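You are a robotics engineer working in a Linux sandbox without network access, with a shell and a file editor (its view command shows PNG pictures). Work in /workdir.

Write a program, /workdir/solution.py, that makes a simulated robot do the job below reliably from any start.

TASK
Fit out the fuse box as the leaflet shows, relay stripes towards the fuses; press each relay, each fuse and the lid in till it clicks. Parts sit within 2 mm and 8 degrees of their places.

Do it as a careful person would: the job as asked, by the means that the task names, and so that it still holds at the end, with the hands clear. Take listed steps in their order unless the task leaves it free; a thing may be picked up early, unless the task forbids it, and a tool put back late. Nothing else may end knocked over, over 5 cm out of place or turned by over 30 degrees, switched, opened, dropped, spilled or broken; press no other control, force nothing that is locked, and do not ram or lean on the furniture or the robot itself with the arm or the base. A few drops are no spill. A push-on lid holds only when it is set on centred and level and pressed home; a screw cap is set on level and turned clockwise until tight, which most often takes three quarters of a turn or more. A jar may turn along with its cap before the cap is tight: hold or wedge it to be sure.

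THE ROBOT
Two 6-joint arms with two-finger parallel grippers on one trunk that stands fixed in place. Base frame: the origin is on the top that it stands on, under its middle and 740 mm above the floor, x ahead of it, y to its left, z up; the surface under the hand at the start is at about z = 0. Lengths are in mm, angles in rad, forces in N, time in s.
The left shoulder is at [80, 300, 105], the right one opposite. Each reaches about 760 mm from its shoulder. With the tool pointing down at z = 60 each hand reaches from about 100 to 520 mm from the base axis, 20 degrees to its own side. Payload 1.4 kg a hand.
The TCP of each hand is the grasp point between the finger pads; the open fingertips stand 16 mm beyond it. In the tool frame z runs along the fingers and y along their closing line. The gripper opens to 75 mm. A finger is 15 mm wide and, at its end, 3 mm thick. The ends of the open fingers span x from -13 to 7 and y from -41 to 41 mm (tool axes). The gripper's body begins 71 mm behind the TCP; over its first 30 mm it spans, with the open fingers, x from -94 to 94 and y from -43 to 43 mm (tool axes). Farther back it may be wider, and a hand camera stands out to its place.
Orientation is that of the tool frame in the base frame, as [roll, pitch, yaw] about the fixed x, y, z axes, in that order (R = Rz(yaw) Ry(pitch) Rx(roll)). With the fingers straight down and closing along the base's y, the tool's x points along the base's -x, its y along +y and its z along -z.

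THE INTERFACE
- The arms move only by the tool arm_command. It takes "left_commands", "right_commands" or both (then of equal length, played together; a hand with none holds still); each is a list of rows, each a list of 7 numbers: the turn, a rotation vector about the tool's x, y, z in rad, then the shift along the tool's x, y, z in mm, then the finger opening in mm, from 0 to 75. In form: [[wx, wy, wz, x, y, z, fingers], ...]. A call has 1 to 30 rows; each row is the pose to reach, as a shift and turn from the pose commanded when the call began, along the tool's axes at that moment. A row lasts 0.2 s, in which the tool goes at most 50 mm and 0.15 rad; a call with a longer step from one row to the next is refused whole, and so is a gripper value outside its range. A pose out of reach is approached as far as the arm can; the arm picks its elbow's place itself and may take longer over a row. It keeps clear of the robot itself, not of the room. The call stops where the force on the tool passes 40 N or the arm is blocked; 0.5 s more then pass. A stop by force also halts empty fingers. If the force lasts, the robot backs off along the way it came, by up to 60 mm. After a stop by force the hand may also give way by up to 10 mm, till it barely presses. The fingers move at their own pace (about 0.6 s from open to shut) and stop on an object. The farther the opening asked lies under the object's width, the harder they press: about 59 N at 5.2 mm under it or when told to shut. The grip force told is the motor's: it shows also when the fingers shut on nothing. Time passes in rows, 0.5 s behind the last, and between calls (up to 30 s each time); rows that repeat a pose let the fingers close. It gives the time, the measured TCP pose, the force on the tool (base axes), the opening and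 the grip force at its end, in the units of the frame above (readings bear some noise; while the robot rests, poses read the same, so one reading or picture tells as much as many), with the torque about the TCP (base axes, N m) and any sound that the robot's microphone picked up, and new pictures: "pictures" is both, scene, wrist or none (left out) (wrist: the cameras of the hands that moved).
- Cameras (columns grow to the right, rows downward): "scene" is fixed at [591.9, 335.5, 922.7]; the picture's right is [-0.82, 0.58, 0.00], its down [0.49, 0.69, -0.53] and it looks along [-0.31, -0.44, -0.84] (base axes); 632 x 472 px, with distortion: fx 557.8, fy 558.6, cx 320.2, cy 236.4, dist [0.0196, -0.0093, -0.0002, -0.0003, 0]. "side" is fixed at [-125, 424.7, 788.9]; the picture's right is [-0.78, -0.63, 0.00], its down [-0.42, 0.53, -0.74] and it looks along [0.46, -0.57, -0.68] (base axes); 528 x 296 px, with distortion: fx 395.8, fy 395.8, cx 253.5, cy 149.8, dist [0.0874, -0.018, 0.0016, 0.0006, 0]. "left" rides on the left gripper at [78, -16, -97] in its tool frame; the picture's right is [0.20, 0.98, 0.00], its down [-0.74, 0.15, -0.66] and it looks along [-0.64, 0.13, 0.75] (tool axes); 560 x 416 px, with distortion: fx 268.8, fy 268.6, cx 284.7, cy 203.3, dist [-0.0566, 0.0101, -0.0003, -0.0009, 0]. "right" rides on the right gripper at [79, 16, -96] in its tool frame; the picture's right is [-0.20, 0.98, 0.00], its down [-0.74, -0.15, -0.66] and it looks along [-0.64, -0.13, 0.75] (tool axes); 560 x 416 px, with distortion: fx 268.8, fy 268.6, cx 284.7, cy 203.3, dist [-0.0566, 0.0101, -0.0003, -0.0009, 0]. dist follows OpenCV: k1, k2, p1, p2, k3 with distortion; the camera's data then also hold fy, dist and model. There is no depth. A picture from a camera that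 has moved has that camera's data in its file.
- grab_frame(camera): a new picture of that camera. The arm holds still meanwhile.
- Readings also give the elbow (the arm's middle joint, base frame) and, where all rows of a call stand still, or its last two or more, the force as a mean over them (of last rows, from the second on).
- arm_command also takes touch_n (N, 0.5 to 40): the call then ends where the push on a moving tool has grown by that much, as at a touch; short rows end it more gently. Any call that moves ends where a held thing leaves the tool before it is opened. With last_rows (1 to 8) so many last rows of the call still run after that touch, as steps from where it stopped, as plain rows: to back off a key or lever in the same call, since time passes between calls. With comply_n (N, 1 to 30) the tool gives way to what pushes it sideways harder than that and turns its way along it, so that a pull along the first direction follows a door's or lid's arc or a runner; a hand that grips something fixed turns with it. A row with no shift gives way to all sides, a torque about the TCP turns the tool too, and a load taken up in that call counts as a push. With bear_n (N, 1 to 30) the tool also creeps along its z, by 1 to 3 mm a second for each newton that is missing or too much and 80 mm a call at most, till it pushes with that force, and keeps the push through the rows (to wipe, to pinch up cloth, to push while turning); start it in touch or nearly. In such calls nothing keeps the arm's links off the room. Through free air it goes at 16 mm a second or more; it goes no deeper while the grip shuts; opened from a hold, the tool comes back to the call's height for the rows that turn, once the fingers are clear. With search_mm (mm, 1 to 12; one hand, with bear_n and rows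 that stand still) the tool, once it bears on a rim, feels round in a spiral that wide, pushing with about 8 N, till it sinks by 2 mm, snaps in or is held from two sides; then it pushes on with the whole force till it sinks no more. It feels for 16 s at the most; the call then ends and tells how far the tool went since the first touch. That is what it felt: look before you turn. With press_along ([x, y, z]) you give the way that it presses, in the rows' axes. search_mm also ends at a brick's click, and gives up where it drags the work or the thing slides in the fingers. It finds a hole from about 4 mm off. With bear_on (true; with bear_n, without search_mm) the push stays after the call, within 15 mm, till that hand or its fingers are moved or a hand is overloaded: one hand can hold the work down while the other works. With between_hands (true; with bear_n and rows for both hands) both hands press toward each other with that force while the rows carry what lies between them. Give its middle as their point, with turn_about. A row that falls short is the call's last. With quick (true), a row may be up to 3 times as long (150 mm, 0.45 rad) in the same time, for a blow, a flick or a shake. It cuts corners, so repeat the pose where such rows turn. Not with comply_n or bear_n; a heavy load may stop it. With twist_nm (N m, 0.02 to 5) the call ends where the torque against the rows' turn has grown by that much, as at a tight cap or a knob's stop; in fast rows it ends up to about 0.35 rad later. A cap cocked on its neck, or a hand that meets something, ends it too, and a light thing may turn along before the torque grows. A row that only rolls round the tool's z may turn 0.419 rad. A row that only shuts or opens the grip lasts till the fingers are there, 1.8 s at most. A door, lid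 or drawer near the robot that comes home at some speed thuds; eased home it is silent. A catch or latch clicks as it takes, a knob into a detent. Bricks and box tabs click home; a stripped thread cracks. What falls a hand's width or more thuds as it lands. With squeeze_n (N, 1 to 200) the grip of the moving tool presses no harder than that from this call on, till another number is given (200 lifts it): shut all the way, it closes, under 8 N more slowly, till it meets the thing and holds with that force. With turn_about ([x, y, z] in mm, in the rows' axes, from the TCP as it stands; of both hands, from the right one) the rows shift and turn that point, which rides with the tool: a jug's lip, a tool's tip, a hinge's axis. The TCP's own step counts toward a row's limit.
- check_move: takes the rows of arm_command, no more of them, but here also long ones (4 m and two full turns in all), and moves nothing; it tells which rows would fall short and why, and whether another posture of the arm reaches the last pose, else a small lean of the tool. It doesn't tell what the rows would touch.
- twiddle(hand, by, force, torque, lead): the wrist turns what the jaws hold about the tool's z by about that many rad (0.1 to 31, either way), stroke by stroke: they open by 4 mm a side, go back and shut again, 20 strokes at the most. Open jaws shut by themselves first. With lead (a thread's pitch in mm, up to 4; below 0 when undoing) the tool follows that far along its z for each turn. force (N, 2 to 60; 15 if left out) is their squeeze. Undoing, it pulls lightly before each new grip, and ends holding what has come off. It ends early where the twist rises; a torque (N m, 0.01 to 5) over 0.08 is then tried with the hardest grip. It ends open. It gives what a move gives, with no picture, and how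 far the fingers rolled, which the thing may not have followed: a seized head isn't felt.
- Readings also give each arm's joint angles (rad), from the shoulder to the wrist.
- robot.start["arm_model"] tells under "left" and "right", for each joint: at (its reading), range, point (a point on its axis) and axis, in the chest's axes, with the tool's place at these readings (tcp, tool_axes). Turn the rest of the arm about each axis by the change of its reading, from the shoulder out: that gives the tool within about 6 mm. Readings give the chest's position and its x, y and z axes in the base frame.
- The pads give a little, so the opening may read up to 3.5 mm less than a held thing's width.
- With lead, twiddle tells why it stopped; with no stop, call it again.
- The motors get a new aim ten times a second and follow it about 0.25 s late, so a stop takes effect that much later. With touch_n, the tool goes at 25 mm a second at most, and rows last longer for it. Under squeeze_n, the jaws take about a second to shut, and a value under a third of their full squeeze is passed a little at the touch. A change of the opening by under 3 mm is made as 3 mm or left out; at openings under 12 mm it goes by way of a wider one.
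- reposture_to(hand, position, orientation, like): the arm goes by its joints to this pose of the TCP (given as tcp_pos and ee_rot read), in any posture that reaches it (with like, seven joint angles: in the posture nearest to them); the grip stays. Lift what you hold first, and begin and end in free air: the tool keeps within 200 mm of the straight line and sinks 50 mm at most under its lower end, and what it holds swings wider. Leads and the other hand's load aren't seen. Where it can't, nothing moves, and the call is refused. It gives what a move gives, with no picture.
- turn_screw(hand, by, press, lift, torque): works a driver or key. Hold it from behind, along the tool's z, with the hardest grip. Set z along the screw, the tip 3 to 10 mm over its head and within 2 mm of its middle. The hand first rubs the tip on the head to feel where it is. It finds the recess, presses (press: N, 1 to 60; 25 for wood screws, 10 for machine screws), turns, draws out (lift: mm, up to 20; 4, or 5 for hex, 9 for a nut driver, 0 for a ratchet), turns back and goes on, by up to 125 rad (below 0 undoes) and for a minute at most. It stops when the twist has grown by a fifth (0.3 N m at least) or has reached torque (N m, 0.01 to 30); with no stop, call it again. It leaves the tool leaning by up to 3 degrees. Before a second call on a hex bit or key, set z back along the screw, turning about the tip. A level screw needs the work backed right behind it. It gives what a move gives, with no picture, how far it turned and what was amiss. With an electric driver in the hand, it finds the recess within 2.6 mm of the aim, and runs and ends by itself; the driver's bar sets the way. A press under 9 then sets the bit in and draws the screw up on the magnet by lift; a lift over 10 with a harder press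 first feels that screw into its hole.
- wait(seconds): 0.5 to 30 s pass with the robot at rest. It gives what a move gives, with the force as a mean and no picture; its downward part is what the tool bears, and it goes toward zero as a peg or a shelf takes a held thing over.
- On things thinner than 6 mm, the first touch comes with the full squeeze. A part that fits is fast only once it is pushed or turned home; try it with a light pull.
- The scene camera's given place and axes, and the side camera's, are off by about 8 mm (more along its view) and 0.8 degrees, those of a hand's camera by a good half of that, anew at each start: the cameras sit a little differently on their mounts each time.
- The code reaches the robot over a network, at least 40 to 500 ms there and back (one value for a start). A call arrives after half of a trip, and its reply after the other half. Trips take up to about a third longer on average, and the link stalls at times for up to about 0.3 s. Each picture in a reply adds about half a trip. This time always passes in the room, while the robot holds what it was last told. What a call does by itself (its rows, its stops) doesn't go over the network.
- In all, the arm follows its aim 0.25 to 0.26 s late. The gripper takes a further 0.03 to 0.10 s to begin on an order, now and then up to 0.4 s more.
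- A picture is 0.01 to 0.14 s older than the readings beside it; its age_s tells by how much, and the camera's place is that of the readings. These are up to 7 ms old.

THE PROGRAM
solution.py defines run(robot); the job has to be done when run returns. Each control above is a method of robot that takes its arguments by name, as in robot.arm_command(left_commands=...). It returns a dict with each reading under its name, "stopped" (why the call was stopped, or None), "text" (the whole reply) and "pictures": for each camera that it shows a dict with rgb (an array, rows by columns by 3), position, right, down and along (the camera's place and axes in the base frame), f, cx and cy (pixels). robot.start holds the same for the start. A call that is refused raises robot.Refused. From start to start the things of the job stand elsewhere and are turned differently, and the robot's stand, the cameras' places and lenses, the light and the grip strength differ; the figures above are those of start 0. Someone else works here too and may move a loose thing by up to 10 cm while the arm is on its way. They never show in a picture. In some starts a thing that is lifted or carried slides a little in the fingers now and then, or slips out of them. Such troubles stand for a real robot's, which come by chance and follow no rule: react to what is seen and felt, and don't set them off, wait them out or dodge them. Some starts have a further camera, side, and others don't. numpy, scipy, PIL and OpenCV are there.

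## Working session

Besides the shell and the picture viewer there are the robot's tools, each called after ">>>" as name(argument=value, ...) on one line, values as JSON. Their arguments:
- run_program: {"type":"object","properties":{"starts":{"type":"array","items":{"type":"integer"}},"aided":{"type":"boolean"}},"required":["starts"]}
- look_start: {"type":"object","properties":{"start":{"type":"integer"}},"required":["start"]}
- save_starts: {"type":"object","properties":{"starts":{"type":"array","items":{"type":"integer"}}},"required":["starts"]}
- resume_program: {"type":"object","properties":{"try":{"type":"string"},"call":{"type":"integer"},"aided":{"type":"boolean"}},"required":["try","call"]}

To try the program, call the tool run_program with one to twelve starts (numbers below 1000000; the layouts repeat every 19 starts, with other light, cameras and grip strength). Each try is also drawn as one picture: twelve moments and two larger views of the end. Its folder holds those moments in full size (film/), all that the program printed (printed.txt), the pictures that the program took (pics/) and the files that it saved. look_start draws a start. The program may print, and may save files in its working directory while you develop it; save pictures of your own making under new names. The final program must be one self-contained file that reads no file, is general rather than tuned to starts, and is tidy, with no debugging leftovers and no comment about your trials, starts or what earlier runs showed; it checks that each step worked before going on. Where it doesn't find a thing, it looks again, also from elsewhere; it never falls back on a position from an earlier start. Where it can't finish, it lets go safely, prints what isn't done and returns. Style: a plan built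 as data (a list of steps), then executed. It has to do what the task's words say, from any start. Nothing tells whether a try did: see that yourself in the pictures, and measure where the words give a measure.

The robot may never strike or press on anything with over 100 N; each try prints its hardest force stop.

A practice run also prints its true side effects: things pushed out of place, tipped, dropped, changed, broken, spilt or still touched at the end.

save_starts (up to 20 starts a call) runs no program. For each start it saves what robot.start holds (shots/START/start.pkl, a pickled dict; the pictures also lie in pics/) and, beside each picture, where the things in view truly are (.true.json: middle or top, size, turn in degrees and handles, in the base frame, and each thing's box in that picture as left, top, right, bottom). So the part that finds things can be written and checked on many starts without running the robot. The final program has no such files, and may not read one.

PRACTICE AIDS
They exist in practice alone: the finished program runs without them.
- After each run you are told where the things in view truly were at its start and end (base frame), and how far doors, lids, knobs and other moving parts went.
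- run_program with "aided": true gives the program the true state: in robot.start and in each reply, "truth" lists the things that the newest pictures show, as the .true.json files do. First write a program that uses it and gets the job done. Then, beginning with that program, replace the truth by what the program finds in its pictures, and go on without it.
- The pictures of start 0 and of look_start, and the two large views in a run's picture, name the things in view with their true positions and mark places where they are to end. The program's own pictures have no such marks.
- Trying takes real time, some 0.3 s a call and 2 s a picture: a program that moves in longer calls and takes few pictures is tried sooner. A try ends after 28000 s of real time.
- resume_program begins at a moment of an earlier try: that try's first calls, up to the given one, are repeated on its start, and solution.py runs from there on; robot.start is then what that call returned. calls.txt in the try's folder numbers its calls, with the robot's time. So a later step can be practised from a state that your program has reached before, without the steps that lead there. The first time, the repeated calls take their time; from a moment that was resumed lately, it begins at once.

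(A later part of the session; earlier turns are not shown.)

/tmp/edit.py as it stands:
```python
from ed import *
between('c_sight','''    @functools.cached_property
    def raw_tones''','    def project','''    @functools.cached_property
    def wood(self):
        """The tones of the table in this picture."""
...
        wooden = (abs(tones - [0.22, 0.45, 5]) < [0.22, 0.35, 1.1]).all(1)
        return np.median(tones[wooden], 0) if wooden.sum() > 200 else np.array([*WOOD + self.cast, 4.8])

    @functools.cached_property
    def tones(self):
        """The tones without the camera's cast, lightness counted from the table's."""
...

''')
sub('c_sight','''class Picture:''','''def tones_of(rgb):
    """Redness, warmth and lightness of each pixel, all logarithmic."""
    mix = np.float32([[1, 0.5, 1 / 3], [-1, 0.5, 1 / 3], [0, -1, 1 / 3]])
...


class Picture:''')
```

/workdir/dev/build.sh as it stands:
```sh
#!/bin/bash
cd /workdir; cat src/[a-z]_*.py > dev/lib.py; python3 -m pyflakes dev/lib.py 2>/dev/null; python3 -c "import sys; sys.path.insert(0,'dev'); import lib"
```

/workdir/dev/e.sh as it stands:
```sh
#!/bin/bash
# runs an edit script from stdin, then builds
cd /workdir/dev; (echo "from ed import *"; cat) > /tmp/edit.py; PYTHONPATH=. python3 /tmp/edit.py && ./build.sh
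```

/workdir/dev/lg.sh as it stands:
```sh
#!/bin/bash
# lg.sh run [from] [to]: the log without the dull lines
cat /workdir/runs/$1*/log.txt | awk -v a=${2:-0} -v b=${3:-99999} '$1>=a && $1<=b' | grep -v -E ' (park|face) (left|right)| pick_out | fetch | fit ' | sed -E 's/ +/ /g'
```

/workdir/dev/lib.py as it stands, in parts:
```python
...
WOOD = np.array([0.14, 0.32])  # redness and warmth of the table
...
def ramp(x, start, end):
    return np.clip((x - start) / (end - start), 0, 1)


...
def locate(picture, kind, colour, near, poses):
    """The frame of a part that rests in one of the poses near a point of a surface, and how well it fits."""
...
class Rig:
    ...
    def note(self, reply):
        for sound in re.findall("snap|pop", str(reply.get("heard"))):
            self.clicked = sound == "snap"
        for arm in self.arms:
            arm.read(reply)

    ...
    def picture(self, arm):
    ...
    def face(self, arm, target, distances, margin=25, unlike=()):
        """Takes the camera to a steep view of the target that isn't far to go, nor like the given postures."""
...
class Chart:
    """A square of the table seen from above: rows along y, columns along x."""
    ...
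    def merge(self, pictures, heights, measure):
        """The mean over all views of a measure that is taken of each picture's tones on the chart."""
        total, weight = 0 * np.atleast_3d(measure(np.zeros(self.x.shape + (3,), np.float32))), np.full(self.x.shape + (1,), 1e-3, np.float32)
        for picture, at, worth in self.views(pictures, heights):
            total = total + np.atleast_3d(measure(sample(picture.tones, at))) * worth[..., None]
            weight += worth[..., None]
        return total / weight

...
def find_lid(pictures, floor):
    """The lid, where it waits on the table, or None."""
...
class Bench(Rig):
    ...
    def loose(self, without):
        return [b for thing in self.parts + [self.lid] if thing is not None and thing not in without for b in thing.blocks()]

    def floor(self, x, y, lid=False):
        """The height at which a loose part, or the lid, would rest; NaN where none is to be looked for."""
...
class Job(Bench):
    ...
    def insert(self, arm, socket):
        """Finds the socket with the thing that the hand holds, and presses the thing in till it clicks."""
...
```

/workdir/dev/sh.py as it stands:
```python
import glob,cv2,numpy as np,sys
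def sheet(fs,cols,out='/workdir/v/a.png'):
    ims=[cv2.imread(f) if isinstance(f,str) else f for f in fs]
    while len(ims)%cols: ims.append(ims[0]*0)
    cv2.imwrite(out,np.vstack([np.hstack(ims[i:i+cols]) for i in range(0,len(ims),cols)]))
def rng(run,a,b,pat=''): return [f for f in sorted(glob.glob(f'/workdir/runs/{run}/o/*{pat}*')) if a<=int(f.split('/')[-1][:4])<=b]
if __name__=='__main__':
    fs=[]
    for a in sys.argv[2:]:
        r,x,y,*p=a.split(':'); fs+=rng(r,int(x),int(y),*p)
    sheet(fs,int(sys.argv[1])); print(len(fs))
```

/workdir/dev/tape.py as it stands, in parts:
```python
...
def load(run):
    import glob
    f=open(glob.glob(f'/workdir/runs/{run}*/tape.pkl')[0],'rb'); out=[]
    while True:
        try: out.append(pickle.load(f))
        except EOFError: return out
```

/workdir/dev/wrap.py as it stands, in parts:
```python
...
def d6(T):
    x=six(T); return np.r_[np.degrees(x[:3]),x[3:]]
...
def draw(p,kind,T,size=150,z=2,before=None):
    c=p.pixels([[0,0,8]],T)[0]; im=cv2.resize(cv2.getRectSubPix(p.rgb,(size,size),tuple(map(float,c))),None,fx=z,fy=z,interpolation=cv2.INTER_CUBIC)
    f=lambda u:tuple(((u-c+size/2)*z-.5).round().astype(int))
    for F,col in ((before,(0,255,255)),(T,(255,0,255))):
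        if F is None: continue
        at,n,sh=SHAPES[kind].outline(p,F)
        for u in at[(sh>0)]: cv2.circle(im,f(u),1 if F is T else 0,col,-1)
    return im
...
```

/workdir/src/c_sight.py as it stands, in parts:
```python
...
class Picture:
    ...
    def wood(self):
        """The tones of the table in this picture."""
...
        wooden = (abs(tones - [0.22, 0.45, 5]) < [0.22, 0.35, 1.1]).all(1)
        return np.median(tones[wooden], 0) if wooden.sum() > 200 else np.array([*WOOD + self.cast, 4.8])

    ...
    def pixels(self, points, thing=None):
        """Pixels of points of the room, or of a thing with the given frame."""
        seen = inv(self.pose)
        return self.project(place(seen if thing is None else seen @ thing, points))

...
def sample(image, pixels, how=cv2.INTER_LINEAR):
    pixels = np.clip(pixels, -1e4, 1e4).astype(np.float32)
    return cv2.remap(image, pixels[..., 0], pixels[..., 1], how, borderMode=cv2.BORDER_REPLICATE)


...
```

```bash
cd /workdir; ls runs/033_start37/pics | tail -60 | tr '\n' ' '; grep -c grab_frame runs/033_start37/calls.txt; awk '$1<=784' runs/033_start37/calls.txt | grep -c grab_frame; cat src/c_sight.py
```

```text
824_right.json 824_right.png 836_right.json 836_right.png 838_right.json 838_right.png 842_right.json 842_right.png 847_left.json 847_left.png 849_left.json 849_left.png 851_left.json 851_left.png 853_left.json 853_left.png 856_left.json 856_left.png 860_left.json 860_left.png 863_left.json 863_left.png 865_left.json 865_left.png 867_left.json 867_left.png 872_right.json 872_right.png 874_right.json 874_right.png 876_right.json 876_right.png 879_right.json 879_right.png 882_right.json 882_right.png 884_right.json 884_right.png 886_right.json 886_right.png 889_right.json 889_right.png 892_right.json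 892_right.png 894_right.json 894_right.png 896_right.json 896_right.png 899_right.json 899_right.png 901_right.json 901_right.png 904_right.json 904_right.png 906_right.json 906_right.png 908_right.json 908_right.png 910_right.json 910_right.png 207
181


# ---------------------------------------------------------------- pictures

WOOD = np.array([0.14, 0.32])  # redness and warmth of the table


def tones_of(rgb):
    """Redness, warmth and lightness of each pixel, all logarithmic."""
    mix = np.float32([[1, 0.5, 1 / 3], [-1, 0.5, 1 / 3], [0, -1, 1 / 3]])
    return np.log(blur(rgb.astype(np.float32), 0.7) + 12) @ mix


class Picture:
    """A picture, its lens and the camera's frame in the room."""

    screens = []  # the solids of things that may hide others

    def __init__(self, data, pose=None):
        self.rgb = np.asarray(data["rgb"])
        self.focal = np.array([data["f"], data.get("fy", data["f"])])
        self.centre = np.array([data["cx"], data["cy"]])
        self.dist = np.array(data.get("dist", [0] * 5), float)
        if pose is None:
            u, _, v = np.linalg.svd(np.c_[data["right"], data["down"], data["along"]])
            pose = shift(*data["position"])
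            pose[:3, :3] = u @ v
        self.pose = pose
        self.solids = []  # the robot's, in the camera's frame
        self.cast = np.zeros(2)

    def sees(self, points, thing=None):
        """Which points are in the picture and not behind the robot or a screen."""
        local = place(inv(self.pose) if thing is None else inv(self.pose) @ thing, points)
        return (local[:, 2] > 30) & self.inside(self.project(local)) & ~shaded(local, self.solids + self.screens)

    def screen(self, blocks, rim):
        """Takes it that these blocks, each with a rim round it, hide what is behind them."""
        self.screens = [solid(place(inv(self.pose) @ T, CORNERS * np.maximum(half + rim, 0.2))) for T, half in blocks]
        return self

    def free(self):
        """1 where the picture doesn't show the robot."""
        height, width = self.rgb.shape[:2]
        rows, columns = grid(np.arange(1.5, height, 4), np.arange(1.5, width, 4))
        far = 2000 * self.rays(np.c_[columns, rows]) @ self.pose[:3, :3]
        mask = (~shaded(far, self.solids)).reshape(len(np.unique(rows)), -1).astype(np.float32)
        mask = cv2.resize(cv2.erode(mask, np.ones((3, 3))), (width, height), interpolation=cv2.INTER_NEAREST)
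        mask[[0, -1]] = mask[:, [0, -1]] = 0
        return mask

    def wood(self):
        """The tones of the table in this picture."""
        tones = tones_of(self.rgb)[::3, ::3][self.free[::3, ::3] > 0]
        wooden = (abs(tones - [0.22, 0.45, 5]) < [0.22, 0.35, 1.1]).all(1)
        return np.median(tones[wooden], 0) if wooden.sum() > 200 else np.array([*WOOD + self.cast, 4.8])

    def tones(self):
        """The tones without the camera's cast, lightness counted from the table's."""
        return tones_of(self.rgb) - np.float32([*self.cast, self.wood[2]])

    def project(self, local):
        """Pixels of points that are given in the camera's frame."""
        depth = np.maximum(local[..., 2], 1.0)
        x, y = local[..., 0] / depth, local[..., 1] / depth
        r = np.minimum(x * x + y * y, 3)
        k1, k2, p1, p2, k3 = self.dist
        g = 1 + r * (k1 + r * (k2 + r * k3))
        bent = np.stack([x * g + 2 * p1 * x * y + p2 * (r + 2 * x * x),
                         y * g + p1 * (r + 2 * y * y) + 2 * p2 * x * y], -1)
        return bent * self.focal + self.centre

    def pixels(self, points, thing=None):
        """Pixels of points of the room, or of a thing with the given frame."""
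        seen = inv(self.pose)
        return self.project(place(seen if thing is None else seen @ thing, points))

    def rays(self, pixels):
        lens = np.array([[self.focal[0], 0, self.centre[0]], [0, self.focal[1], self.centre[1]], [0, 0, 1]])
        flat = cv2.undistortPoints(np.array(pixels, float).reshape(-1, 1, 2), lens, self.dist).reshape(-1, 2)
        return np.c_[flat, np.ones(len(flat))] @ self.pose[:3, :3].T

    def at_height(self, pixels, z):
        rays = self.rays(pixels)
        return self.pose[:3, 3] + rays * (z - self.pose[2, 3]) / np.minimum(rays[:, 2:], -1e-3)

    def inside(self, pixels, rim=3):
        size = np.array(self.rgb.shape[1::-1])
        return ((pixels > rim) & (pixels < size - 1 - rim)).all(-1)

    def flatten(self, image, plane, half, step):
        """The image as it lies on the xy plane of a frame: rows along y, columns along x."""
        x, y = np.meshgrid(*(np.arange(step / 2 - h, h, step) for h in half))
        return sample(image, self.pixels(np.stack([x, y, 0 * x], -1).reshape(-1, 3), plane).reshape(*x.shape, 2))

    def across(self, thing, points, ways):
        """Pixels of points on a thing's lines, and the lines' normals in the picture."""
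        at = self.pixels(points, thing)
        along = self.pixels(points + 0.3 * ways, thing) - at
        along /= np.linalg.norm(along, axis=-1, keepdims=True) + 1e-9
        return at, np.stack([along[..., 1], -along[..., 0]], -1)


def solid(points):
    """The planes that enclose the points, as rows of an outward normal and an offset."""
    return np.unique(ConvexHull(points).equations.round(5), axis=0)


def shaded(points, solids):
    """Which points a solid hides from the origin."""
    out = np.zeros(len(points), bool)
    for planes in solids:
        slopes = points @ planes[:, :3].T + 1e-9
        cuts = -planes[:, 3] / slopes
        out |= np.where(slopes < 0, cuts, 0).max(1, initial=0) < np.where(slopes > 0, cuts, 1).min(1, initial=1)
    return out


def sample(image, pixels, how=cv2.INTER_LINEAR):
    pixels = np.clip(pixels, -1e4, 1e4).astype(np.float32)
    return cv2.remap(image, pixels[..., 0], pixels[..., 1], how, borderMode=cv2.BORDER_REPLICATE)


def blur(image, sigma):
    return cv2.GaussianBlur(image, (0, 0), sigma)


def profiles(image, at, normals, reach):
    """Values across lines, four to the pixel, out to `reach` pixels on both sides."""
    steps = np.arange(-reach, reach + 0.01, 0.25)
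    return sample(image, at[:, None] + normals[:, None] * steps[:, None], cv2.INTER_CUBIC)


def peaks(response):
    """Offset from the middle, in pixels, and height of the peak of each profile."""
    rows = np.arange(len(response))
    k = np.clip(response.argmax(1), 2, response.shape[1] - 3)
    a, b, c = (response[rows, k + d] for d in (-2, 0, 2))
    fine = np.clip((a - c) / np.minimum(a - 2 * b + c, -1e-6), -2, 2)
    return (k + fine - (response.shape[1] - 1) / 2) / 4, b


def edge_loss(count):
    """A loss that forgives strays among the first `count` misses only."""
    def loss(z):
        rho = np.array([z, np.ones_like(z), np.zeros_like(z)])
        grown = 1 + z[:count]
        rho[:, :count] = np.log(grown), 1 / grown, -1 / grown ** 2
        return rho
    return loss


# --------------------------------------------------------- the print of the box

def print_lines():
    points, ways = [], []
    for kind, (a, b) in OUTLINE.items():
        for socket in SOCKETS[kind]:
            lines = [((s * a, t * (b - 2.5), 0), (0, 1, 0)) for s in (-1, 1) for t in np.linspace(-1, 1, 12)]
            lines += [((t * (a - 2.5), b, 0), (1, 0, 0)) for t in np.linspace(-1, 1, round(a * 0.75))]
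            points += [spot(socket, point) for point, _ in lines]
            ways += [way for _, way in lines]
    return np.array(points), np.array(ways, float)


def drawing(half, step, shapes):
    """Rectangles (x, y, half width, half height, value), laid out as Picture.flatten does."""
    image = np.zeros((round(half[1] * 8), round(half[0] * 8)), np.float32)
    for x, y, a, b, value in shapes:
        rows, columns = ([round(4 * (c + h + s * r)) for s in (-1, 1)]
                         for c, h, r in ((y, half[1], b), (x, half[0], a)))
        image[slice(*rows), slice(*columns)] = value
    return cv2.resize(image, None, fx=0.25 / step, fy=0.25 / step, interpolation=cv2.INTER_AREA)


def print_shapes():
    shapes = []
    for kind, (a, b) in OUTLINE.items():
        for socket in SOCKETS[kind]:
            x, y = socket[:2, 3]
            shapes += [(x, y, a + 0.6, b + 0.6, 1), (x, y, a - 0.6, b - 0.6, 0)]
            shapes.append((x, y - 21, 5, 3, 0.5) if kind == "fuse" else (x, y - 18.7, 11, 1.2, 1))
    return shapes


PRINT_POINTS, PRINT_WAYS = print_lines()
PRINT_HALF = np.array([128, 56])


def track_print(picture, box, usable, reaches=(3, 1.5, 1.5), spread=(1, 1, 1, 99, 99, 99)):
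    """Fits the box's frame to the white lines; gives it, the lines' count and their weight."""
    grey, x = blur(picture.rgb.astype(np.float32).mean(2), 0.6), np.zeros(6)
    for reach in reaches:
        at, normals = picture.across(box @ frame(x), PRINT_POINTS, PRINT_WAYS)
        cut = profiles(grey, at, normals, reach + 2)
        _, heights = peaks(cut[:, 8:-8] - np.maximum(cut[:, :-16], cut[:, 16:]))
        found = usable & picture.inside(at) & (heights > 10)
        if found.sum() < 30:
            return box, 0, None
        offsets, _ = peaks(2 * cut[:, 8:-8] - cut[:, :-16] - cut[:, 16:])
        points, normals, goal = PRINT_POINTS[found], normals[found], (at + normals * offsets[:, None])[found]
        fit = least_squares(lambda x: np.r_[((picture.pixels(points, box @ frame(x)) - goal) * normals).sum(1), 0.6 * x / spread],
                            x, loss=edge_loss(len(goal)), f_scale=reach / 5, x_scale=[0.01] * 3 + [1] * 3, max_nfev=15)
        x = fit.x
    return box @ frame(x), int((abs(fit.fun[:-6]) < 0.5).sum()), fit.jac.T @ fit.jac / 0.5 ** 2


def seek_print(picture, box, usable, play):
    """As track_print, for a box that may be `play` mm from where it is thought to be."""
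    light = np.log(picture.rgb.astype(np.float32).min(2) + 25)
    pattern = drawing(PRINT_HALF, 1, print_shapes())
    pattern = blur(pattern, 1.5) - blur(pattern, 4)
    matches = []
    for yaw, z in zip(*grid(rad(np.arange(-play // 8, play // 8 + 1) * 1.5), np.arange(-(play // 16), play // 16 + 1) * 9)):
        plane = box @ planar(0, 0, yaw, z)
        flat = picture.flatten(light, plane, PRINT_HALF + play, 1)
        score = cv2.matchTemplate(np.clip(blur(flat, 1) - blur(flat, 3), -0.1, 0.15), pattern, cv2.TM_CCORR)
        _, best, _, (x, y) = cv2.minMaxLoc(score)
        matches.append((best, plane @ shift(x - play, y - play)))
    matches.sort(key=lambda match: -match[0])
    fits = [track_print(picture, plane, usable, (5, 3, 1.5)) for _, plane in matches[:4]]
    box = max(fits, key=lambda fit: fit[1])[0]
    slips = [x for x in (0, -31, 31, -62, 62) if abs(x) < 1.5 * play]
    return max((track_print(picture, box @ shift(x), usable) for x in slips), key=lambda fit: fit[1])


# ------------------------------------------------- the hand in its own camera

MOUNTS = {"left": frame([*rad([-34.35, -27.97, 74.71]), 78.1, -16.2, -96.25]),
          "right": frame([*rad([-29.5, -36.25, 96.8]), 78.1, 16.2, -96.25])}
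TIP = 16.0  # the fingertips' distance beyond the TCP
PAD = np.array([-0.5, 0, TIP - 4])  # where the fingers hold, on the tool


def finger_lines(opening):
    """Points on the outline of both fingers as the hand's camera sees them, and its direction."""
    corners = [(-37, 1.4, -18), (-20.2, 0.1, 0), (-6, 0, TIP), (5, 0, TIP), (5, 2.8, TIP), (5, 7.63, -10.8), (5, 16.55, -32)]
    spans = [(0.05, 0.95, 6), (0.05, 0.85, 6), (0.3, 0.7, 3), (0.35, 0.65, 4), (0.12, 0.85, 8), (0.15, 1, 8)]
    points, ways = [], []
    for side in (-1, 1):
        line = (np.array(corners) + [0, opening / 2, 0]) * [1, side, 1]
        for a, b, span in zip(line, line[1:], spans):
            points += [a + (b - a) * t for t in np.linspace(*span)]
            ways += [side * (b - a) / np.linalg.norm(b - a)] * span[2]
    return np.array(points), np.array(ways)


def fit_mount(pictures, mount, opening):
    """The camera's true frame on the tool, from the outline of the fingers; also the share that fits."""
    points, ways = finger_lines(opening)
    warm = blur(np.median([p.rgb.astype(np.float32) @ np.float32([1, 0.3, -0.3]) for p in pictures], 0), 0.6)
    view = copy.copy(pictures[0])
    view.pose = mount
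    _, normals = view.across(None, points, ways)
    slips = np.stack(grid(np.arange(-11, 11.1, 0.75), np.arange(-11, 11.1, 0.75), np.arange(-14, 14.1, 2)), -1)
    at = view.project(place(inv(mount), points) - slips[:, None])
    soft = blur(warm, 1.2)
    rise = sample(soft, at + normals) - sample(soft, at - normals)
    x = np.r_[0, 0, 0, slips[np.clip(rise, 0, 16).sum(1).argmax()]]
    spread = np.array([0.005, 0.005, 0.005, 3, 3, 5])
    for reach in (4, 2, 1.5):
        view.pose = mount @ frame(x)
        at, normals = view.across(None, points, ways)
        cut = profiles(warm, at, normals, reach + 1.5)
        offsets, heights = peaks(cut[:, 8:] - cut[:, :-8])
        goal = at + normals * offsets[:, None]

        def misses(x):
            seen = view.project(place(inv(mount @ frame(x)), points))
            return np.r_[((seen - goal) * normals).sum(1) * (heights > 8), 0.15 * x / spread]

        fit = least_squares(misses, x, loss="soft_l1", f_scale=reach / 6, x_scale="jac")
        x = fit.x
    return mount @ frame(x), np.mean((abs(fit.fun[:-6]) < 0.4) & (heights > 8))
```

```bash
cd /workdir; ls runs/033_start37/pics | wc -l; ls runs/033_start37/pics/*png | tail -30 | xargs -n1 basename | tr '\n' ' '; cat runs/033_start37/pics/836_right.json | head -c 600; awk '$1>=778 && /grab_frame/' runs/033_start37/calls.txt | tr '\n' ';'
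```

```text
422
824_right.png 836_right.png 838_right.png 842_right.png 847_left.png 849_left.png 851_left.png 853_left.png 856_left.png 860_left.png 863_left.png 865_left.png 867_left.png 872_right.png 874_right.png 876_right.png 879_right.png 882_right.png 884_right.png 886_right.png 889_right.png 892_right.png 894_right.png 896_right.png 899_right.png 901_right.png 904_right.png 906_right.png 908_right.png 910_right.png {"position": [194.6, -79.0, 310.8], "right": [0.6273, 0.7467, 0.2212], "down": [0.6408, -0.6564, 0.3981], "along": [0.4426, -0.108, -0.8902], "f": 268.8, "cx": 284.7, "cy": 203.3, "fy": 268.6, "dist": [-0.0566, 0.0101, -0.0003, -0.0009, 0], "model": "radial", "age_s": 0.017}778 1482.6 s grab_frame;780 1487.6 s grab_frame;784 1498.0 s grab_frame;789 1508.5 s grab_frame;791 1511.1 s grab_frame;793 1513.8 s grab_frame;795 1520.7 s grab_frame;798 1529.0 s grab_frame;801 1533.1 s grab_frame;804 1536.0 s grab_frame;806 1539.5 s grab_frame;808 1541.8 s grab_frame;813 1549.3 s grab_frame;815 1552.1 s grab_frame;817 1557.0 s grab_frame;820 1562.0 s grab_frame;823 1565.9 s grab_frame;825 1570.5 s grab_frame;827 1573.8 s grab_frame;830 1578.2 s grab_frame;833 1583.3 s grab_frame;835 1589.6 s grab_frame;837 1596.5 s grab_frame;840 1604.5 s grab_frame;842 1609.3 s grab_frame;844 1614.3 s grab_frame;846 1619.2 s grab_frame;848 1621.4 s grab_frame;850 1623.3 s grab_frame;
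```

```bash
cd /workdir; python3 - <<'E'
import glob,cv2,numpy as np
fs=sorted(glob.glob('runs/033_start37/pics/*png'))[4:]
calls=[int(l.split()[0]) for l in open('runs/033_start37/calls.txt') if 'grab_frame' in l]
m=dict(zip(calls,fs)); print(len(fs),len(calls),m[780],m[784])
cv2.imwrite('v/a.png',np.hstack([cv2.imread(m[780]),cv2.imread(m[784])]))
E
```

```text
207 207 runs/033_start37/pics/838_right.png runs/033_start37/pics/842_right.png
```

View /workdir/v/a.png

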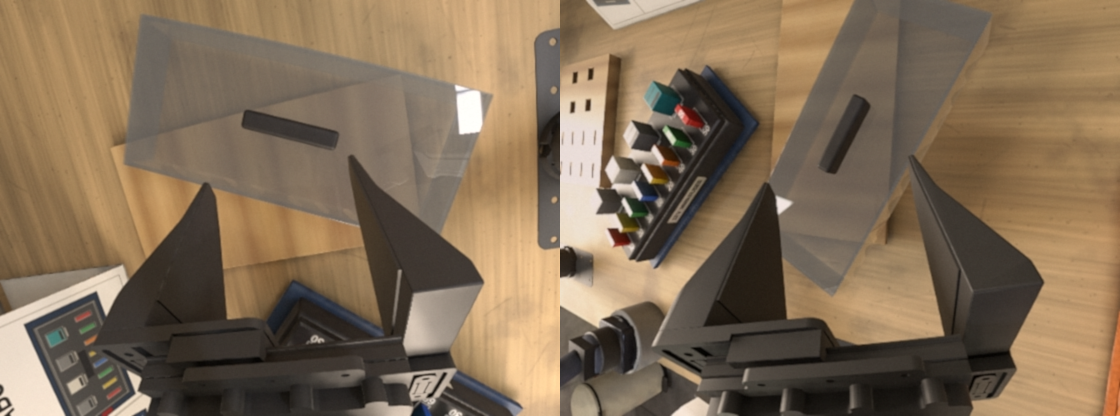

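```bash
cd /workdir; cat > /tmp/t.py <<'E'
import sys,pickle,glob,json
sys.path.insert(0,'/workdir/dev')
from wrap import *
R='/workdir/runs/033_start37/'
f=sorted(glob.glob(R+'d/*state13.pkl'))[0]
k,n,job=pickle.load(open(f,'rb'))
tape={}
with open(R+'tape.pkl','rb') as f:
    while True:
        try: r=pickle.load(f)
        except EOFError: break
        tape[r[0]]=r
print([t for t in tape[780][3].get('truth',[]) if 'lid' in t['name']])
class Fake:
    def grab_frame(s,camera):
        d=json.load(open(R+'pics/'+s.name+'.json')); d['rgb']=cv2.imread(R+'pics/'+s.name+'.png')[...,::-1].copy(); return {'pictures':{camera:d}}
job.robot=Fake(); ims=[]
for call,name in ((779,'838_right'),(783,'842_right')):
    for c in range(776,call+1):
        if tape[c][1]=='arm_command': job.note(tape[c][3])
    job.robot.name=name; p=job.picture(job.right)
    for lid in (job.lid,find_lid([p],job.floor)):
        if lid is None: print('none'); continue
        T,s=locate(p,'lid','black',lid.T[:3,3],['sunk']); print(d6(lid.T),d6(T),s); ims.append(draw(p,'lid',T,150,3,lid.T))
    px=p.pixels([[0,y,14] for y in (-20,0,20)]+[[20,0,0]],T); print(np.round(sample(p.tones,px[None])[0],2).tolist(),p.cast,p.wood.round(2).tolist())
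cv2.imwrite('v/a.png',np.hstack(ims)[...,::-1])
E
python3 /tmp/t.py
```

```text
[{'name': 'clear lid', 'centre': [311.0, -355.0, 40.0], 'size': [270.0, 120.0, 62.0], 'yaw': 155.0, 'tilt': 0, 'foot_top_z': [9.0, 71.0]}, {'name': 'lid board', 'centre': [355.0, -308.0, 5.0], 'size': [150.0, 290.0, 9.0], 'yaw': -88.0, 'tilt': 0, 'foot_top_z': [0.0, 9.0]}]
[   0.     0.    68.   313.8 -356.2   57. ] [  -0.     0.    65.5  313.6 -355.6   57. ] 0.18024781929319347
none
[[0.09000000357627869, 0.1599999964237213, -0.7300000190734863], [0.07999999821186066, 0.17000000178813934, -0.699999988079071], [0.07999999821186066, 0.17000000178813934, -0.7099999785423279], [0.14000000059604645, 0.30000001192092896, -0.11999999731779099]] [-0.  -0.1] [0.18000000715255737, 0.3700000047683716, 4.900000095367432]
[   0.     0.    68.   313.8 -356.2   57. ] [  -0.    -0.    64.7  314.7 -347.8   57. ] 0.195519820344652
none
[[0.12999999523162842, 0.30000001192092896, -0.07000000029802322], [0.11999999731779099, 0.27000001072883606, -0.15000000596046448], [0.12999999523162842, 0.28999999165534973, -0.10000000149011612], [0.10999999940395355, 0.25999999046325684, -0.15000000596046448]] [-0.  -0.1] [0.1899999976158142, 0.3799999952316284, 4.809999942779541]
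```

View /workdir/v/a.png

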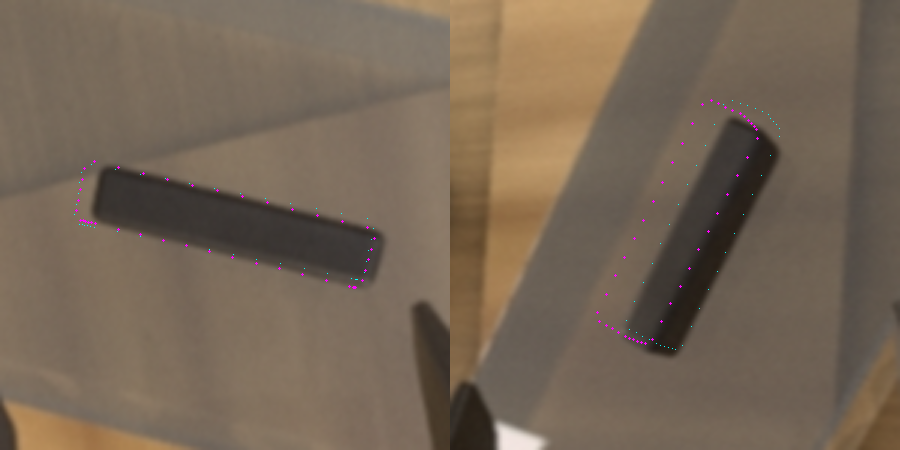

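```bash
cd /workdir; cat > /tmp/t.py <<'E'
import sys,pickle,glob,json
sys.path.insert(0,'/workdir/dev')
from wrap import *
np.set_printoptions(precision=2)
for R in sorted(glob.glob('/workdir/runs/033*')):
    f=sorted(glob.glob(R+'/d/*state1[0-9].pkl'))[-1]
    k,n,job=pickle.load(open(f,'rb'))
    for a in job.arms:
        c=np.array(a.casts); print(R[-7:],a.name[0],len(c),'first22',np.median(c[:22],0),'all',np.median(c,0),'last40',np.median(c[-40:],0),'pct',np.percentile(c[:,1],[10,25,75,90]))
print((np.array(job.right.casts)[:,1]*100).round().astype(int))
E
python3 /tmp/t.py
```

```text
start29 l 103 first22 [0.07 0.08] all [0.07 0.09] last40 [0.07 0.08] pct [0.06 0.07 0.1  0.11]
start29 r 101 first22 [0.04 0.04] all [0.04 0.03] last40 [0.03 0.02] pct [-0.02  0.01  0.05  0.07]
start30 l 90 first22 [ 0.01 -0.01] all [ 0.01 -0.01] last40 [ 0.01 -0.02] pct [-0.03 -0.02 -0.    0.02]
start30 r 90 first22 [-0.02 -0.04] all [-0.01 -0.02] last40 [-0. -0.] pct [-0.11 -0.08  0.01  0.02]
start31 l 91 first22 [0.03 0.09] all [0.03 0.05] last40 [0.03 0.06] pct [0.   0.02 0.1  0.12]
start31 r 99 first22 [-0.02 -0.01] all [-0.04 -0.05] last40 [-0.06 -0.07] pct [-0.09 -0.08 -0.02  0.04]
start32 l 126 first22 [0.01 0.06] all [-0.02  0.03] last40 [-0.02  0.03] pct [-0.02  0.02  0.06  0.08]
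start32 r 122 first22 [-0.02 -0.02] all [-0.02 -0.02] last40 [-0.02 -0.02] pct [-0.07 -0.04  0.    0.02]
start33 l 81 first22 [0.03 0.05] all [0.02 0.05] last40 [0.02 0.05] pct [-0.01  0.03  0.07  0.09]
start33 r 109 first22 [0.   0.03] all [-0.01 -0.03] last40 [-0.02 -0.1 ] pct [-0.13 -0.11 -0.    0.05]
start34 l 87 first22 [0.   0.04] all [0.   0.04] last40 [0.   0.05] pct [0.01 0.04 0.06 0.06]
start34 r 100 first22 [-0.01  0.02] all [-0.01 -0.  ] last40 [-0.01  0.02] pct [-0.09 -0.06  0.04  0.06]
start35 l 113 first22 [-0.03  0.01] all [-0.03  0.01] last40 [-0.03  0.01] pct [-0.02 -0.01  0.02  0.03]
start35 r 106 first22 [-0.01  0.01] all [-0.01  0.02] last40 [-0.01  0.02] pct [-0.04  0.01  0.04  0.05]
start36 l 87 first22 [0.02 0.02] all [0.01 0.01] last40 [0.01 0.01] pct [-0.02 -0.01  0.03  0.03]
start36 r 91 first22 [-0.   -0.02] all [-0.02 -0.07] last40 [-0.02 -0.08] pct [-0.1  -0.09 -0.03  0.02]
start37 l 87 first22 [0.   0.06] all [0.   0.06] last40 [0.01 0.06] pct [0.02 0.05 0.07 0.08]
start37 r 91 first22 [0.04 0.05] all [-0.   -0.09] last40 [-0.02 -0.11] pct [-0.16 -0.14  0.04  0.07]
[ 10   6   5  -3   5   7   4   6   5  -5 -11   4   7   1   7   8   7   3   7 -12   0  -5 -15 -17 -17 -17 -17 -17 -17 -18 -13 -16 -18 -18   9   6  -6  -1  -7  -3 -11 -14 -13 -13 -16 -16   9   7 -10
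  -6  -9  -7   3   3 -12 -11 -12 -10 -11   1 -13 -13 -13 -14 -14   2   0 -14 -14 -14  10  -9 -14 -15 -15  12 -13 -14 -14 -13  12 -11 -13 -11  -8  -7  10   8  -7  -3   0]
```

```bash
cd /workdir; dev/e.sh <<'E'
sub('c_thing','''# The range of lightness of what has no hue.
SHADES = {"black": (-9, -0.45), "grey": (-1.0, 9), "white": (-1.0, 9), "metal": (-9, 9)}''','''# What has no hue: its range of lightness, and how much like wood it may look.
SHADES = {"black": (-9, -0.45, 0.4), "grey": (-1.0, 9, 0.24), "white": (-1.0, 9, 0.24), "metal": (-9, 9, 0.24)}''')
sub('c_thing','''        low, high = SHADES[colour]
        plain = ramp(0.4 * red + 0.92 * warm, 0.24, 0.1) *''','''        low, high, warmest = SHADES[colour]
        plain = ramp(0.4 * red + 0.92 * warm, warmest, warmest - 0.14) *''')
sub('f_rig','''        arm.casts.append(picture.wood[:2] - WOOD)
''','''        if all(each.load is None for each in self.arms):  # else it shows little of the table
            arm.casts.append(picture.wood[:2] - WOOD)
''')
E
cat > dev/t_lid.py <<'E'
import sys,pickle,glob,json
sys.path.insert(0,'/workdir/dev')
from wrap import *
import lib
for R in sorted(glob.glob('/workdir/runs/0[23]*')):
    fs=sorted(glob.glob(R+'/d/*state1.pkl'))
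    if not fs: continue
    k,n,job=pickle.load(open(fs[0],'rb')); job.upset=False
    for f in sorted(glob.glob(R+'/d/*loose.pkl')):
        if os.path.getsize(f)<3e6: continue
        pics,corner,parts,holder,box,truth=pickle.load(open(f,'rb'))
        out=[]; m=Chart.match
        def match(s,image,shapes,yaws):
            r=m(s,image,shapes,yaws); T=r[0][1]; im=image*(np.hypot(s.x-T[0,3],s.y-T[1,3])>70); r2=m(s,im.astype(np.float32),shapes,yaws); out.extend([r[0],r2[0]]); return r
        Chart.match=match; find_lid(pics,job.floor); Chart.match=m
        t=[t for t in truth or [] if t['name']=='clear lid']
        print(R[-11:],f[-14:-10],' '.join('%.2f %s'%(s,T[:2,3].round()) for s,T in out),t and t[0]['centre'],flush=True)
E
python3 dev/t_lid.py
```

```text
/029_start0 0086 0.79 [ 306. -489.] 0.08 [ 201. -184.] [309.0, -490.0, 40.0]
/029_start1 0089 0.55 [ 309. -406.] 0.10 [ 141. -256.] [309.0, -408.0, 40.0]
/029_start1 0398 0.32 [ 309. -409.] 0.09 [149. 204.] [309.0, -408.0, 40.0]
/029_start3 0097 0.54 [ 311. -366.] 0.24 [ 226. -359.] [312.0, -367.0, 40.0]
/029_start3 0217 0.55 [ 314. -369.] 0.14 [196. -59.] [312.0, -367.0, 40.0]
/029_start4 0095 0.44 [ 349. -361.] 0.17 [-24. 129.] [350.0, -360.0, 40.0]
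/029_start4 0227 0.46 [ 349. -361.] 0.07 [456.  54.] [350.0, -360.0, 40.0]
/031_start1 0093 0.54 [ 309. -409.] 0.09 [141. 484.] [309.0, -408.0, 40.0]
/031_start4 0092 0.54 [ 349. -361.] 0.15 [-24. 129.] [350.0, -360.0, 40.0]
/031_start4 0274 0.49 [ 349. -361.] 0.08 [ 206. -101.] [350.0, -360.0, 40.0]
032_start19 0085 0.65 [ 309. -486.] 0.14 [-24. 129.] [309.0, -490.0, 40.0]
032_start19 0203 0.72 [ 309. -489.] 0.08 [ 654. -459.] [309.0, -490.0, 40.0]
032_start19 0273 0.65 [ 309. -491.] 0.12 [ 206. -324.] [309.0, -490.0, 40.0]
032_start19 0330 0.66 [ 309. -489.] 0.06 [ 206. -176.] [309.0, -490.0, 40.0]
032_start21 0093 0.62 [ 309. -304.] 0.15 [-21. 129.] [309.0, -302.0, 40.0]
032_start21 0224 0.46 [ 309. -306.] 0.09 [ 199. -304.] [309.0, -302.0, 40.0]
032_start22 0102 0.66 [ 314. -369.] 0.14 [174. 489.] [312.0, -367.0, 40.0]
032_start22 0231 0.50 [ 311. -366.] 0.15 [ 241. -271.] [312.0, -367.0, 40.0]
032_start22 0296 0.58 [ 311. -369.] 0.30 [181. 486.] [312.0, -367.0, 40.0]
032_start22 0358 0.47 [ 311. -369.] 0.13 [211. 504.] [312.0, -367.0, 40.0]
032_start24 0090 0.65 [ 309. -516.] 0.14 [144. 234.] [311.0, -519.0, 40.0]
032_start25 0087 0.65 [ 294. -381.] 0.18 [ 656. -364.] [291.0, -381.0, 40.0]
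032_start25 0311 0.61 [ 291. -381.] 0.08 [ 179. -349.] [291.0, -381.0, 40.0]
032_start25 0372 0.50 [ 291. -381.] 0.22 [ 686. -359.] [291.0, -381.0, 40.0]
032_start25 0433 0.64 [ 291. -381.] 0.17 [ 269. -291.] [291.0, -381.0, 40.0]
032_start26 0094 0.58 [ 326. -421.] 0.07 [344. 491.] [328.0, -420.0, 40.0]
032_start27 0095 0.54 [ 324. -391.] 0.07 [149. 386.] [324.0, -393.0, 40.0]
032_start28 0097 0.47 [ 321. -459.] 0.17 [ -24. -129.] [320.0, -457.0, 40.0]
033_start29 0096 0.37 [ -24. -129.] 0.35 [ 319. -464.] [319.0, -465.0, 40.0]
033_start29 0844 0.38 [ 321. -466.] 0.19 [-24. 129.] [319.0, -465.0, 40.0]
033_start30 0095 0.52 [ 321. -426.] 0.27 [ -24. -129.] [321.0, -425.0, 40.0]
033_start31 0090 0.73 [ 319. -451.] 0.25 [ -24. -129.] [319.0, -451.0, 40.0]
033_start32 0095 0.70 [ 354. -389.] 0.09 [236. -99.] [351.0, -390.0, 40.0]
033_start32 0711 0.62 [ 351. -394.] 0.22 [236. -49.] [351.0, -390.0, 40.0]
033_start33 0090 0.53 [ 381. -424.] 0.15 [144. 486.] [382.0, -424.0, 40.0]
033_start34 0102 0.59 [ 334. -429.] 0.11 [ 274. -206.] [334.0, -430.0, 40.0]
033_start35 0092 0.60 [ 271. -341.] 0.35 [ 674. -319.] [271.0, -337.0, 40.0]
033_start35 0916 0.52 [ 271. -341.] 0.17 [  84. -151.] [271.0, -337.0, 40.0]
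033_start36 0092 0.76 [ 339. -411.] 0.08 [ 139. -224.] [339.0, -408.0, 40.0]
033_start37 0095 0.46 [ 314. -356.] 0.27 [-24. 129.] [311.0, -355.0, 40.0]
033_start37 0844 0.05 [221. 509.] 0.04 [141. 389.] [311.0, -355.0, 40.0]
```

```bash
cd /workdir; dev/e.sh <<'E'
sub('g_scene','''    image = chart.merge(pictures, LID_TOP + 10, bar)[..., 0] * cv2.erode(np.float32(floor(chart.x, chart.y, True) == 0), np.ones((25, 25)))
''','''    room = (floor(chart.x, chart.y, True) == 0) & (chart.x > 100) & (np.hypot(chart.x - 60, chart.y + 300) < 600)
    image = chart.merge(pictures, LID_TOP + 10, bar)[..., 0] * cv2.erode(np.float32(room), np.ones((25, 25)))
''')
sub('i_bench','''            self.face(arm, self.lid.middle, (200, 240), 20, postures[-1:])
''','''            try:
                self.face(arm, self.lid.middle, (200, 240), 20, postures[-1:])
            except Trouble:
                continue
''')
E
dev/lg.sh 033_start32 | grep -E 'STEP|TROUBLE|nudge|lay_down| pick |look_again|check' | cut -c1-190
```

```text
 0 0.0 === STEP 0 find the things
 62 133.2 TROUBLE no place to look from
 62 133.2 TROUBLE no place to look from
 66 140.1 TROUBLE no place to look from
 81 161.8 TROUBLE no place to look from
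 87 172.7 TROUBLE no place to look from
 87 172.7 TROUBLE no place to look from
 91 184.3 TROUBLE no place to look from
 93 189.2 TROUBLE no place to look from
 96 209.3 === STEP 1 relay 1, grey
 102 221.8 pick <grey [504.7 189.2 14. ] z[1. 0.1 0. ] fit0.71> <grip left w28 o42 ready1 s5.7>
 148 311.9 === STEP 2 relay 2, white
 154 323.3 pick <white [385.8 157.1 33. ] z[-0. 0. 1.] fit0.79> <grip left w28 o42 ready0 s6.9>
 161 339.6 lay_down left
 171 353.4 pick <white [211.1 22.6 14. ] z[-0.8 -0.6 0. ] fit0.84> <grip left w28 o42 ready1 s6.1>
 209 426.2 === STEP 3 relay 3, grey
 215 437.2 pick <grey [386.8 222.2 33. ] z[-0. 0. 1.] fit0.68> <grip left w28 o42 ready0 s6.9>
 222 453.9 lay_down left
 232 468.4 pick <grey [215.1 30. 14. ] z[-1. -0.3 -0. ] fit0.75> <grip left w28 o42 ready1 s6.1>
 270 541.2 === STEP 4 relay 4, teal
 277 550.7 pick <teal [292.2 329.6 14. ] z[ 0.9 -0.4 0. ] fit0.60> <grip left w28 o42 ready1 s6.0>
 296 588.1 TROUBLE the relay's stripe can't be made out
 296 588.1 lay_down left
 303 603.5 pick <teal [196.4 28. 14. ] z[-0.5 -0.8 0. ] fit0.76> <grip left w28 o42 ready1 s6.0>
 319 637.8 TROUBLE the relay's stripe can't be made out
 319 637.8 lay_down left
 331 662.9 pick <teal [195.7 26.8 14. ] z[ 0.5 -0.9 -0. ] fit0.84> <grip left w28 o42 ready1 s6.0>
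 378 754.9 === STEP 5 fuse 1, red
 384 765.4 pick <red [409.1 389.3 4.3] z[-0.4 0.9 0. ] fit1.00> <grip left w29 o43 ready1 s7.0>
 420 839.3 === STEP 6 fuse 2, yellow
 429 854.7 pick <yellow [ 229.1 -163.2 4.3] z[-0.8 -0.6 0. ] fit1.00> <grip right w34 o48 ready0 s6.0>
 437 871.9 lay_down right
 448 890.9 pick <yellow [199.4 27.4 4.3] z[-0.9 -0.5 -0. ] fit0.72> <grip left w29 o43 ready1 s6.7>
 487 962.0 === STEP 7 fuse 3, green
 494 972.5 pick <green [216.3 -82. 4.3] z[-0.8 0.7 -0. ] fit1.00> <grip left w29 o43 ready1 s4.7>
 530 1046.6 === STEP 8 fuse 4, blue
 546 1082.6 pick <blue [193.5 186.9 4.3] z[ 0.6 -0.8 0. ] fit0.97> <grip right w29 o43 ready0 s6.3>
 549 1088.5 TROUBLE the blue fuse is no longer where it was
 557 1103.4 pick <blue [193.4 186.6 4.3] z[ 0.6 -0.8 -0. ] fit0.70> <grip right w29 o43 ready0 s6.3>
 565 1120.6 lay_down right
 575 1139.6 pick <blue [196. -70.3 4.3] z[ 0. -1. 0.] fit0.79> <grip left w29 o43 ready1 s6.3>
 613 1210.6 === STEP 9 fuse 5, yellow
 620 1219.7 !! check no clear posture reaches the last pose from here; it does with the tool turned by [0.122, 0.227, -0.017] rad about the base axes)
 621 1219.7 !! check ; no clear posture reaches the last pose from here; it does with the tool turned by [0.122, 0.227, 0.017] rad about the base axes)
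 622 1219.7 !! check ad; no clear posture reaches the last pose from here; it does with the tool turned by [0.122, 0.227, 0.0] rad about the base axes)
 626 1225.3 !! check ; no clear posture reaches the last pose from here; it does with the tool turned by [0.297, 0.349, 0.244] rad about the base axes)
 627 1225.3 !! check ad; no clear posture reaches the last pose from here; it does with the tool turned by [0.14, 0.175, 0.14] rad about the base axes)
 630 1228.1 !! check ; no clear posture reaches the last pose from here; it does with the tool turned by [0.122, 0.227, 0.035] rad about the base axes)
 631 1228.1 !! check no clear posture reaches the last pose from here; it does with the tool turned by [-0.052, 0.227, 0.122] rad about the base axes)
 632 1228.1 !! check ; no clear posture reaches the last pose from here; it does with the tool turned by [-0.07, 0.244, 0.087] rad about the base axes)
 634 1233.3 nudge <yellow [152.9 287.2 4.3] z[1. 0.3 0. ] fit0.76> <grip right w0 o0 ready0 s5.4>[0.5 0.9 0. ]
 656 1282.7 look_again
 676 1318.9 TROUBLE no place to look from
 701 1362.6 TROUBLE no place to look from
 719 1408.4 nudge <yellow [153.5 289.5 4.3] z[1. 0.3 0. ] fit0.72> <grip right w0 o0 ready0 s5.4>[0.5 0.9 0. ]
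 722 1414.4 TROUBLE the yellow fuse is no longer where it was
 730 1431.5 nudge <yellow [152.2 289.1 4.3] z[ 1. 0.3 -0. ] fit0.72> <grip right w0 o0 ready0 s5.4>[0.5 0.9 0. ]
 744 1460.8 !! check , 21 (row 19: the arm would meet the robot's body; short by 14.0 mm and 0.0 rad; another posture of the arm reaches the last pose)
 745 1460.8 !! check 7, 18 (row 15: the arm would meet the robot's body; short by 5.0 mm and 0.0 rad; another posture of the arm reaches the last pose)
 746 1460.8 !! check d; no clear posture reaches the last pose from here; it does with the tool turned by [-0.087, 0.244, 0.0] rad about the base axes)
 749 1464.6 !! check no clear posture reaches the last pose from here; it does with the tool turned by [-0.087, 0.244, -0.017] rad about the base axes)
 750 1464.6 !! check no clear posture reaches the last pose from here; it does with the tool turned by [-0.087, 0.244, 0.035] rad about the base axes)
 753 1467.5 !! check no clear posture reaches the last pose from here; it does with the tool turned by [-0.227, 0.122, 0.017] rad about the base axes)
 754 1467.5 !! check no clear posture reaches the last pose from here; it does with the tool turned by [-0.227, 0.122, 0.017] rad about the base axes)
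 755 1467.5 !! check ; no clear posture reaches the last pose from here; it does with the tool turned by [-0.07, 0.244, 0.052] rad about the base axes)
 756 1467.5 !! check ; no clear posture reaches the last pose from here; it does with the tool turned by [-0.07, 0.244, 0.052] rad about the base axes)
 757 1467.5 !! check no clear posture reaches the last pose from here; it does with the tool turned by [-0.087, 0.244, -0.052] rad about the base axes)
 759 1472.5 nudge <yellow [172.7 299.6 4.3] z[ 0.9 0.3 -0. ] fit1.00> <grip left w0 o0 ready0 s5.6>[ 0.7 -0.7 0. ]
 772 1494.2 pick <yellow [195.8 280.1 4.3] z[ 0.9 0.4 -0. ] fit0.72> <grip left w34 o48 ready0 s3.9>
 783 1520.2 lay_down left
 795 1540.9 pick <yellow [195.7 -60.1 4.3] z[ 0.9 -0.5 -0. ] fit0.97> <grip right w29 o43 ready0 s7.0>
 803 1558.4 lay_down right
 817 1581.8 pick <yellow [197.2 -61.6 4.3] z[ 0.9 -0.5 -0. ] fit0.94> <grip right w29 o43 ready0 s7.0>
 825 1599.3 lay_down right
 839 1623.0 pick <yellow [196.5 -64.6 4.3] z[ 0.9 -0.5 0. ] fit0.84> <grip right w29 o43 ready0 s7.0>
 847 1640.0 lay_down right
 861 1663.7 pick <yellow [197.1 -61.8 4.3] z[ 0.9 -0.5 0. ] fit1.00> <grip right w29 o43 ready0 s7.0>
 869 1681.2 lay_down right
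 874 1689.2 TROUBLE the yellow fuse doesn't come to lie handily
 880 1701.5 pick <yellow [197.4 -65.7 4.3] z[-0. -1. 0.] fit1.00> <grip left w29 o43 ready1 s6.3>
 917 1772.5 === STEP 10 fuse 6, orange
 923 1782.2 pick <orange [323.4 212.1 31. ] z[0. 0. 1.] fit0.73> <grip left w29 o43 ready0 s4.9>
 930 1798.0 lay_down left
 945 1824.3 pick <orange [242.9 -4.1 4.3] z[-0.9 -0.5 0. ] fit1.00> <grip left w29 o43 ready0 s6.7>
 953 1843.4 lay_down left
 963 1853.6 pick <orange [198.4 -62.1 4.3] z[-0.9 -0.5 0. ] fit0.79> <grip left w29 o43 ready1 s6.5>
1001 1928.8 === STEP 11 fuse 7, green
1007 1938.0 pick <green [322.9 166.8 31. ] z[-0. 0. 1.] fit0.71> <grip left w29 o43 ready0 s4.9>
1014 1954.2 lay_down left
1023 1967.4 pick <green [232.9 -8.9 4.3] z[-0.9 -0.5 0. ] fit1.00> <grip left w29 o43 ready0 s7.0>
1030 1980.2 lay_down left
1040 1991.1 pick <green [197.5 -61.5 4.3] z[-0.9 -0.5 0. ] fit1.00> <grip left w29 o43 ready1 s6.7>
1093 2100.0 === STEP 12 fuse 8, red
1100 2109.4 pick <red [124.8 8.9 4.3] z[-0.6 0.8 -0. ] fit0.91> <grip left w29 o43 ready1 s7.0>
1144 2196.4 === STEP 13 lid
1149 2204.2 pick <black [ 351.4 -392.7 64. ] z[-0. 0. 1.] fit1.00> <grip right w14 o36 ready1 s9.0>
1169 2246.8 === STEP 14 hands clear
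```

```bash
cd /workdir; dev/lg.sh 033_start32 634 657 | cut -c1-200; dev/lg.sh 033_start32 719 740 | cut -c1-200;  dev/lg.sh 033_start32 546 560 | cut -c1-200; python3 dev/sh.py 4 033_start32:634:740:follow 033_start32:546:562:follow
```

```text
 634 1233.3 nudge <yellow [152.9 287.2 4.3] z[1. 0.3 0. ] fit0.76> <grip right w0 o0 ready0 s5.4>[0.5 0.9 0. ]
 637 1239.3 follow moved [ 1.1 -0. -0. 0. 0.1 -3.4] <yellow [149.6 286.3 4.3] z[0.9 0.3 0. ] fit0.76> true yellow fuse [146. 286. 4.]
 643 1253.6 inspect <yellow [167.1 316.6 4.3] z[0.9 0.3 0. ] fit0.76>
 656 1282.7 look_again
 656 1282.7 look_around left ()
 719 1408.4 nudge <yellow [153.5 289.5 4.3] z[1. 0.3 0. ] fit0.72> <grip right w0 o0 ready0 s5.4>[0.5 0.9 0. ]
 722 1414.4 follow moved [ 0. -0. -0. 0. 0. 0.] <yellow [153.5 289.5 4.3] z[1. 0.3 0. ] fit0.72> true yellow fuse [147. 288. 4.]
 722 1414.4 TROUBLE the yellow fuse is no longer where it was
 722 1414.4 recover
 722 1414.4 inspect <yellow [153.5 289.5 4.3] z[1. 0.3 0. ] fit0.72>
 727 1424.5 -> <yellow [152.2 289.1 4.3] z[ 1. 0.3 -0. ] fit0.72>
 727 1424.5 -> <yellow [152.2 289.1 4.3] z[ 1. 0.3 -0. ] fit0.72>
 730 1431.5 nudge <yellow [152.2 289.1 4.3] z[ 1. 0.3 -0. ] fit0.72> <grip right w0 o0 ready0 s5.4>[0.5 0.9 0. ]
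 733 1437.5 follow moved [-0.6 0. 0. -0. 0.6 -0.5] <yellow [152. 288.3 4.3] z[1. 0.3 0. ] fit0.72> true yellow fuse [147. 288. 4.]
 738 1450.8 inspect <yellow [169.5 318.6 4.3] z[1. 0.3 0. ] fit0.72>
 546 1082.6 pick <blue [193.5 186.9 4.3] z[ 0.6 -0.8 0. ] fit0.97> <grip right w29 o43 ready0 s6.3>
 549 1088.5 follow moved [-0. 0. 0. 0. -0. -0.] <blue [193.5 186.9 4.3] z[ 0.6 -0.8 0. ] fit0.97> true blue fuse [190. 192. 4.]
 549 1088.5 TROUBLE the blue fuse is no longer where it was
 549 1088.5 recover
 549 1088.5 inspect <blue [193.5 186.9 4.3] z[ 0.6 -0.8 0. ] fit0.97>
 554 1098.4 -> <blue [193.4 186.6 4.3] z[ 0.6 -0.8 -0. ] fit0.70>
 554 1098.4 -> <blue [193.4 186.6 4.3] z[ 0.6 -0.8 -0. ] fit0.70>
 557 1103.4 pick <blue [193.4 186.6 4.3] z[ 0.6 -0.8 -0. ] fit0.70> <grip right w29 o43 ready0 s6.3>
 560 1109.3 follow moved [ 0.1 0. -0. -0. -0.8 -9. ] <blue [188.7 194.4 4.3] z[ 0.6 -0.8 -0. ] fit0.70> true blue fuse [190. 192. 4.]
5
```

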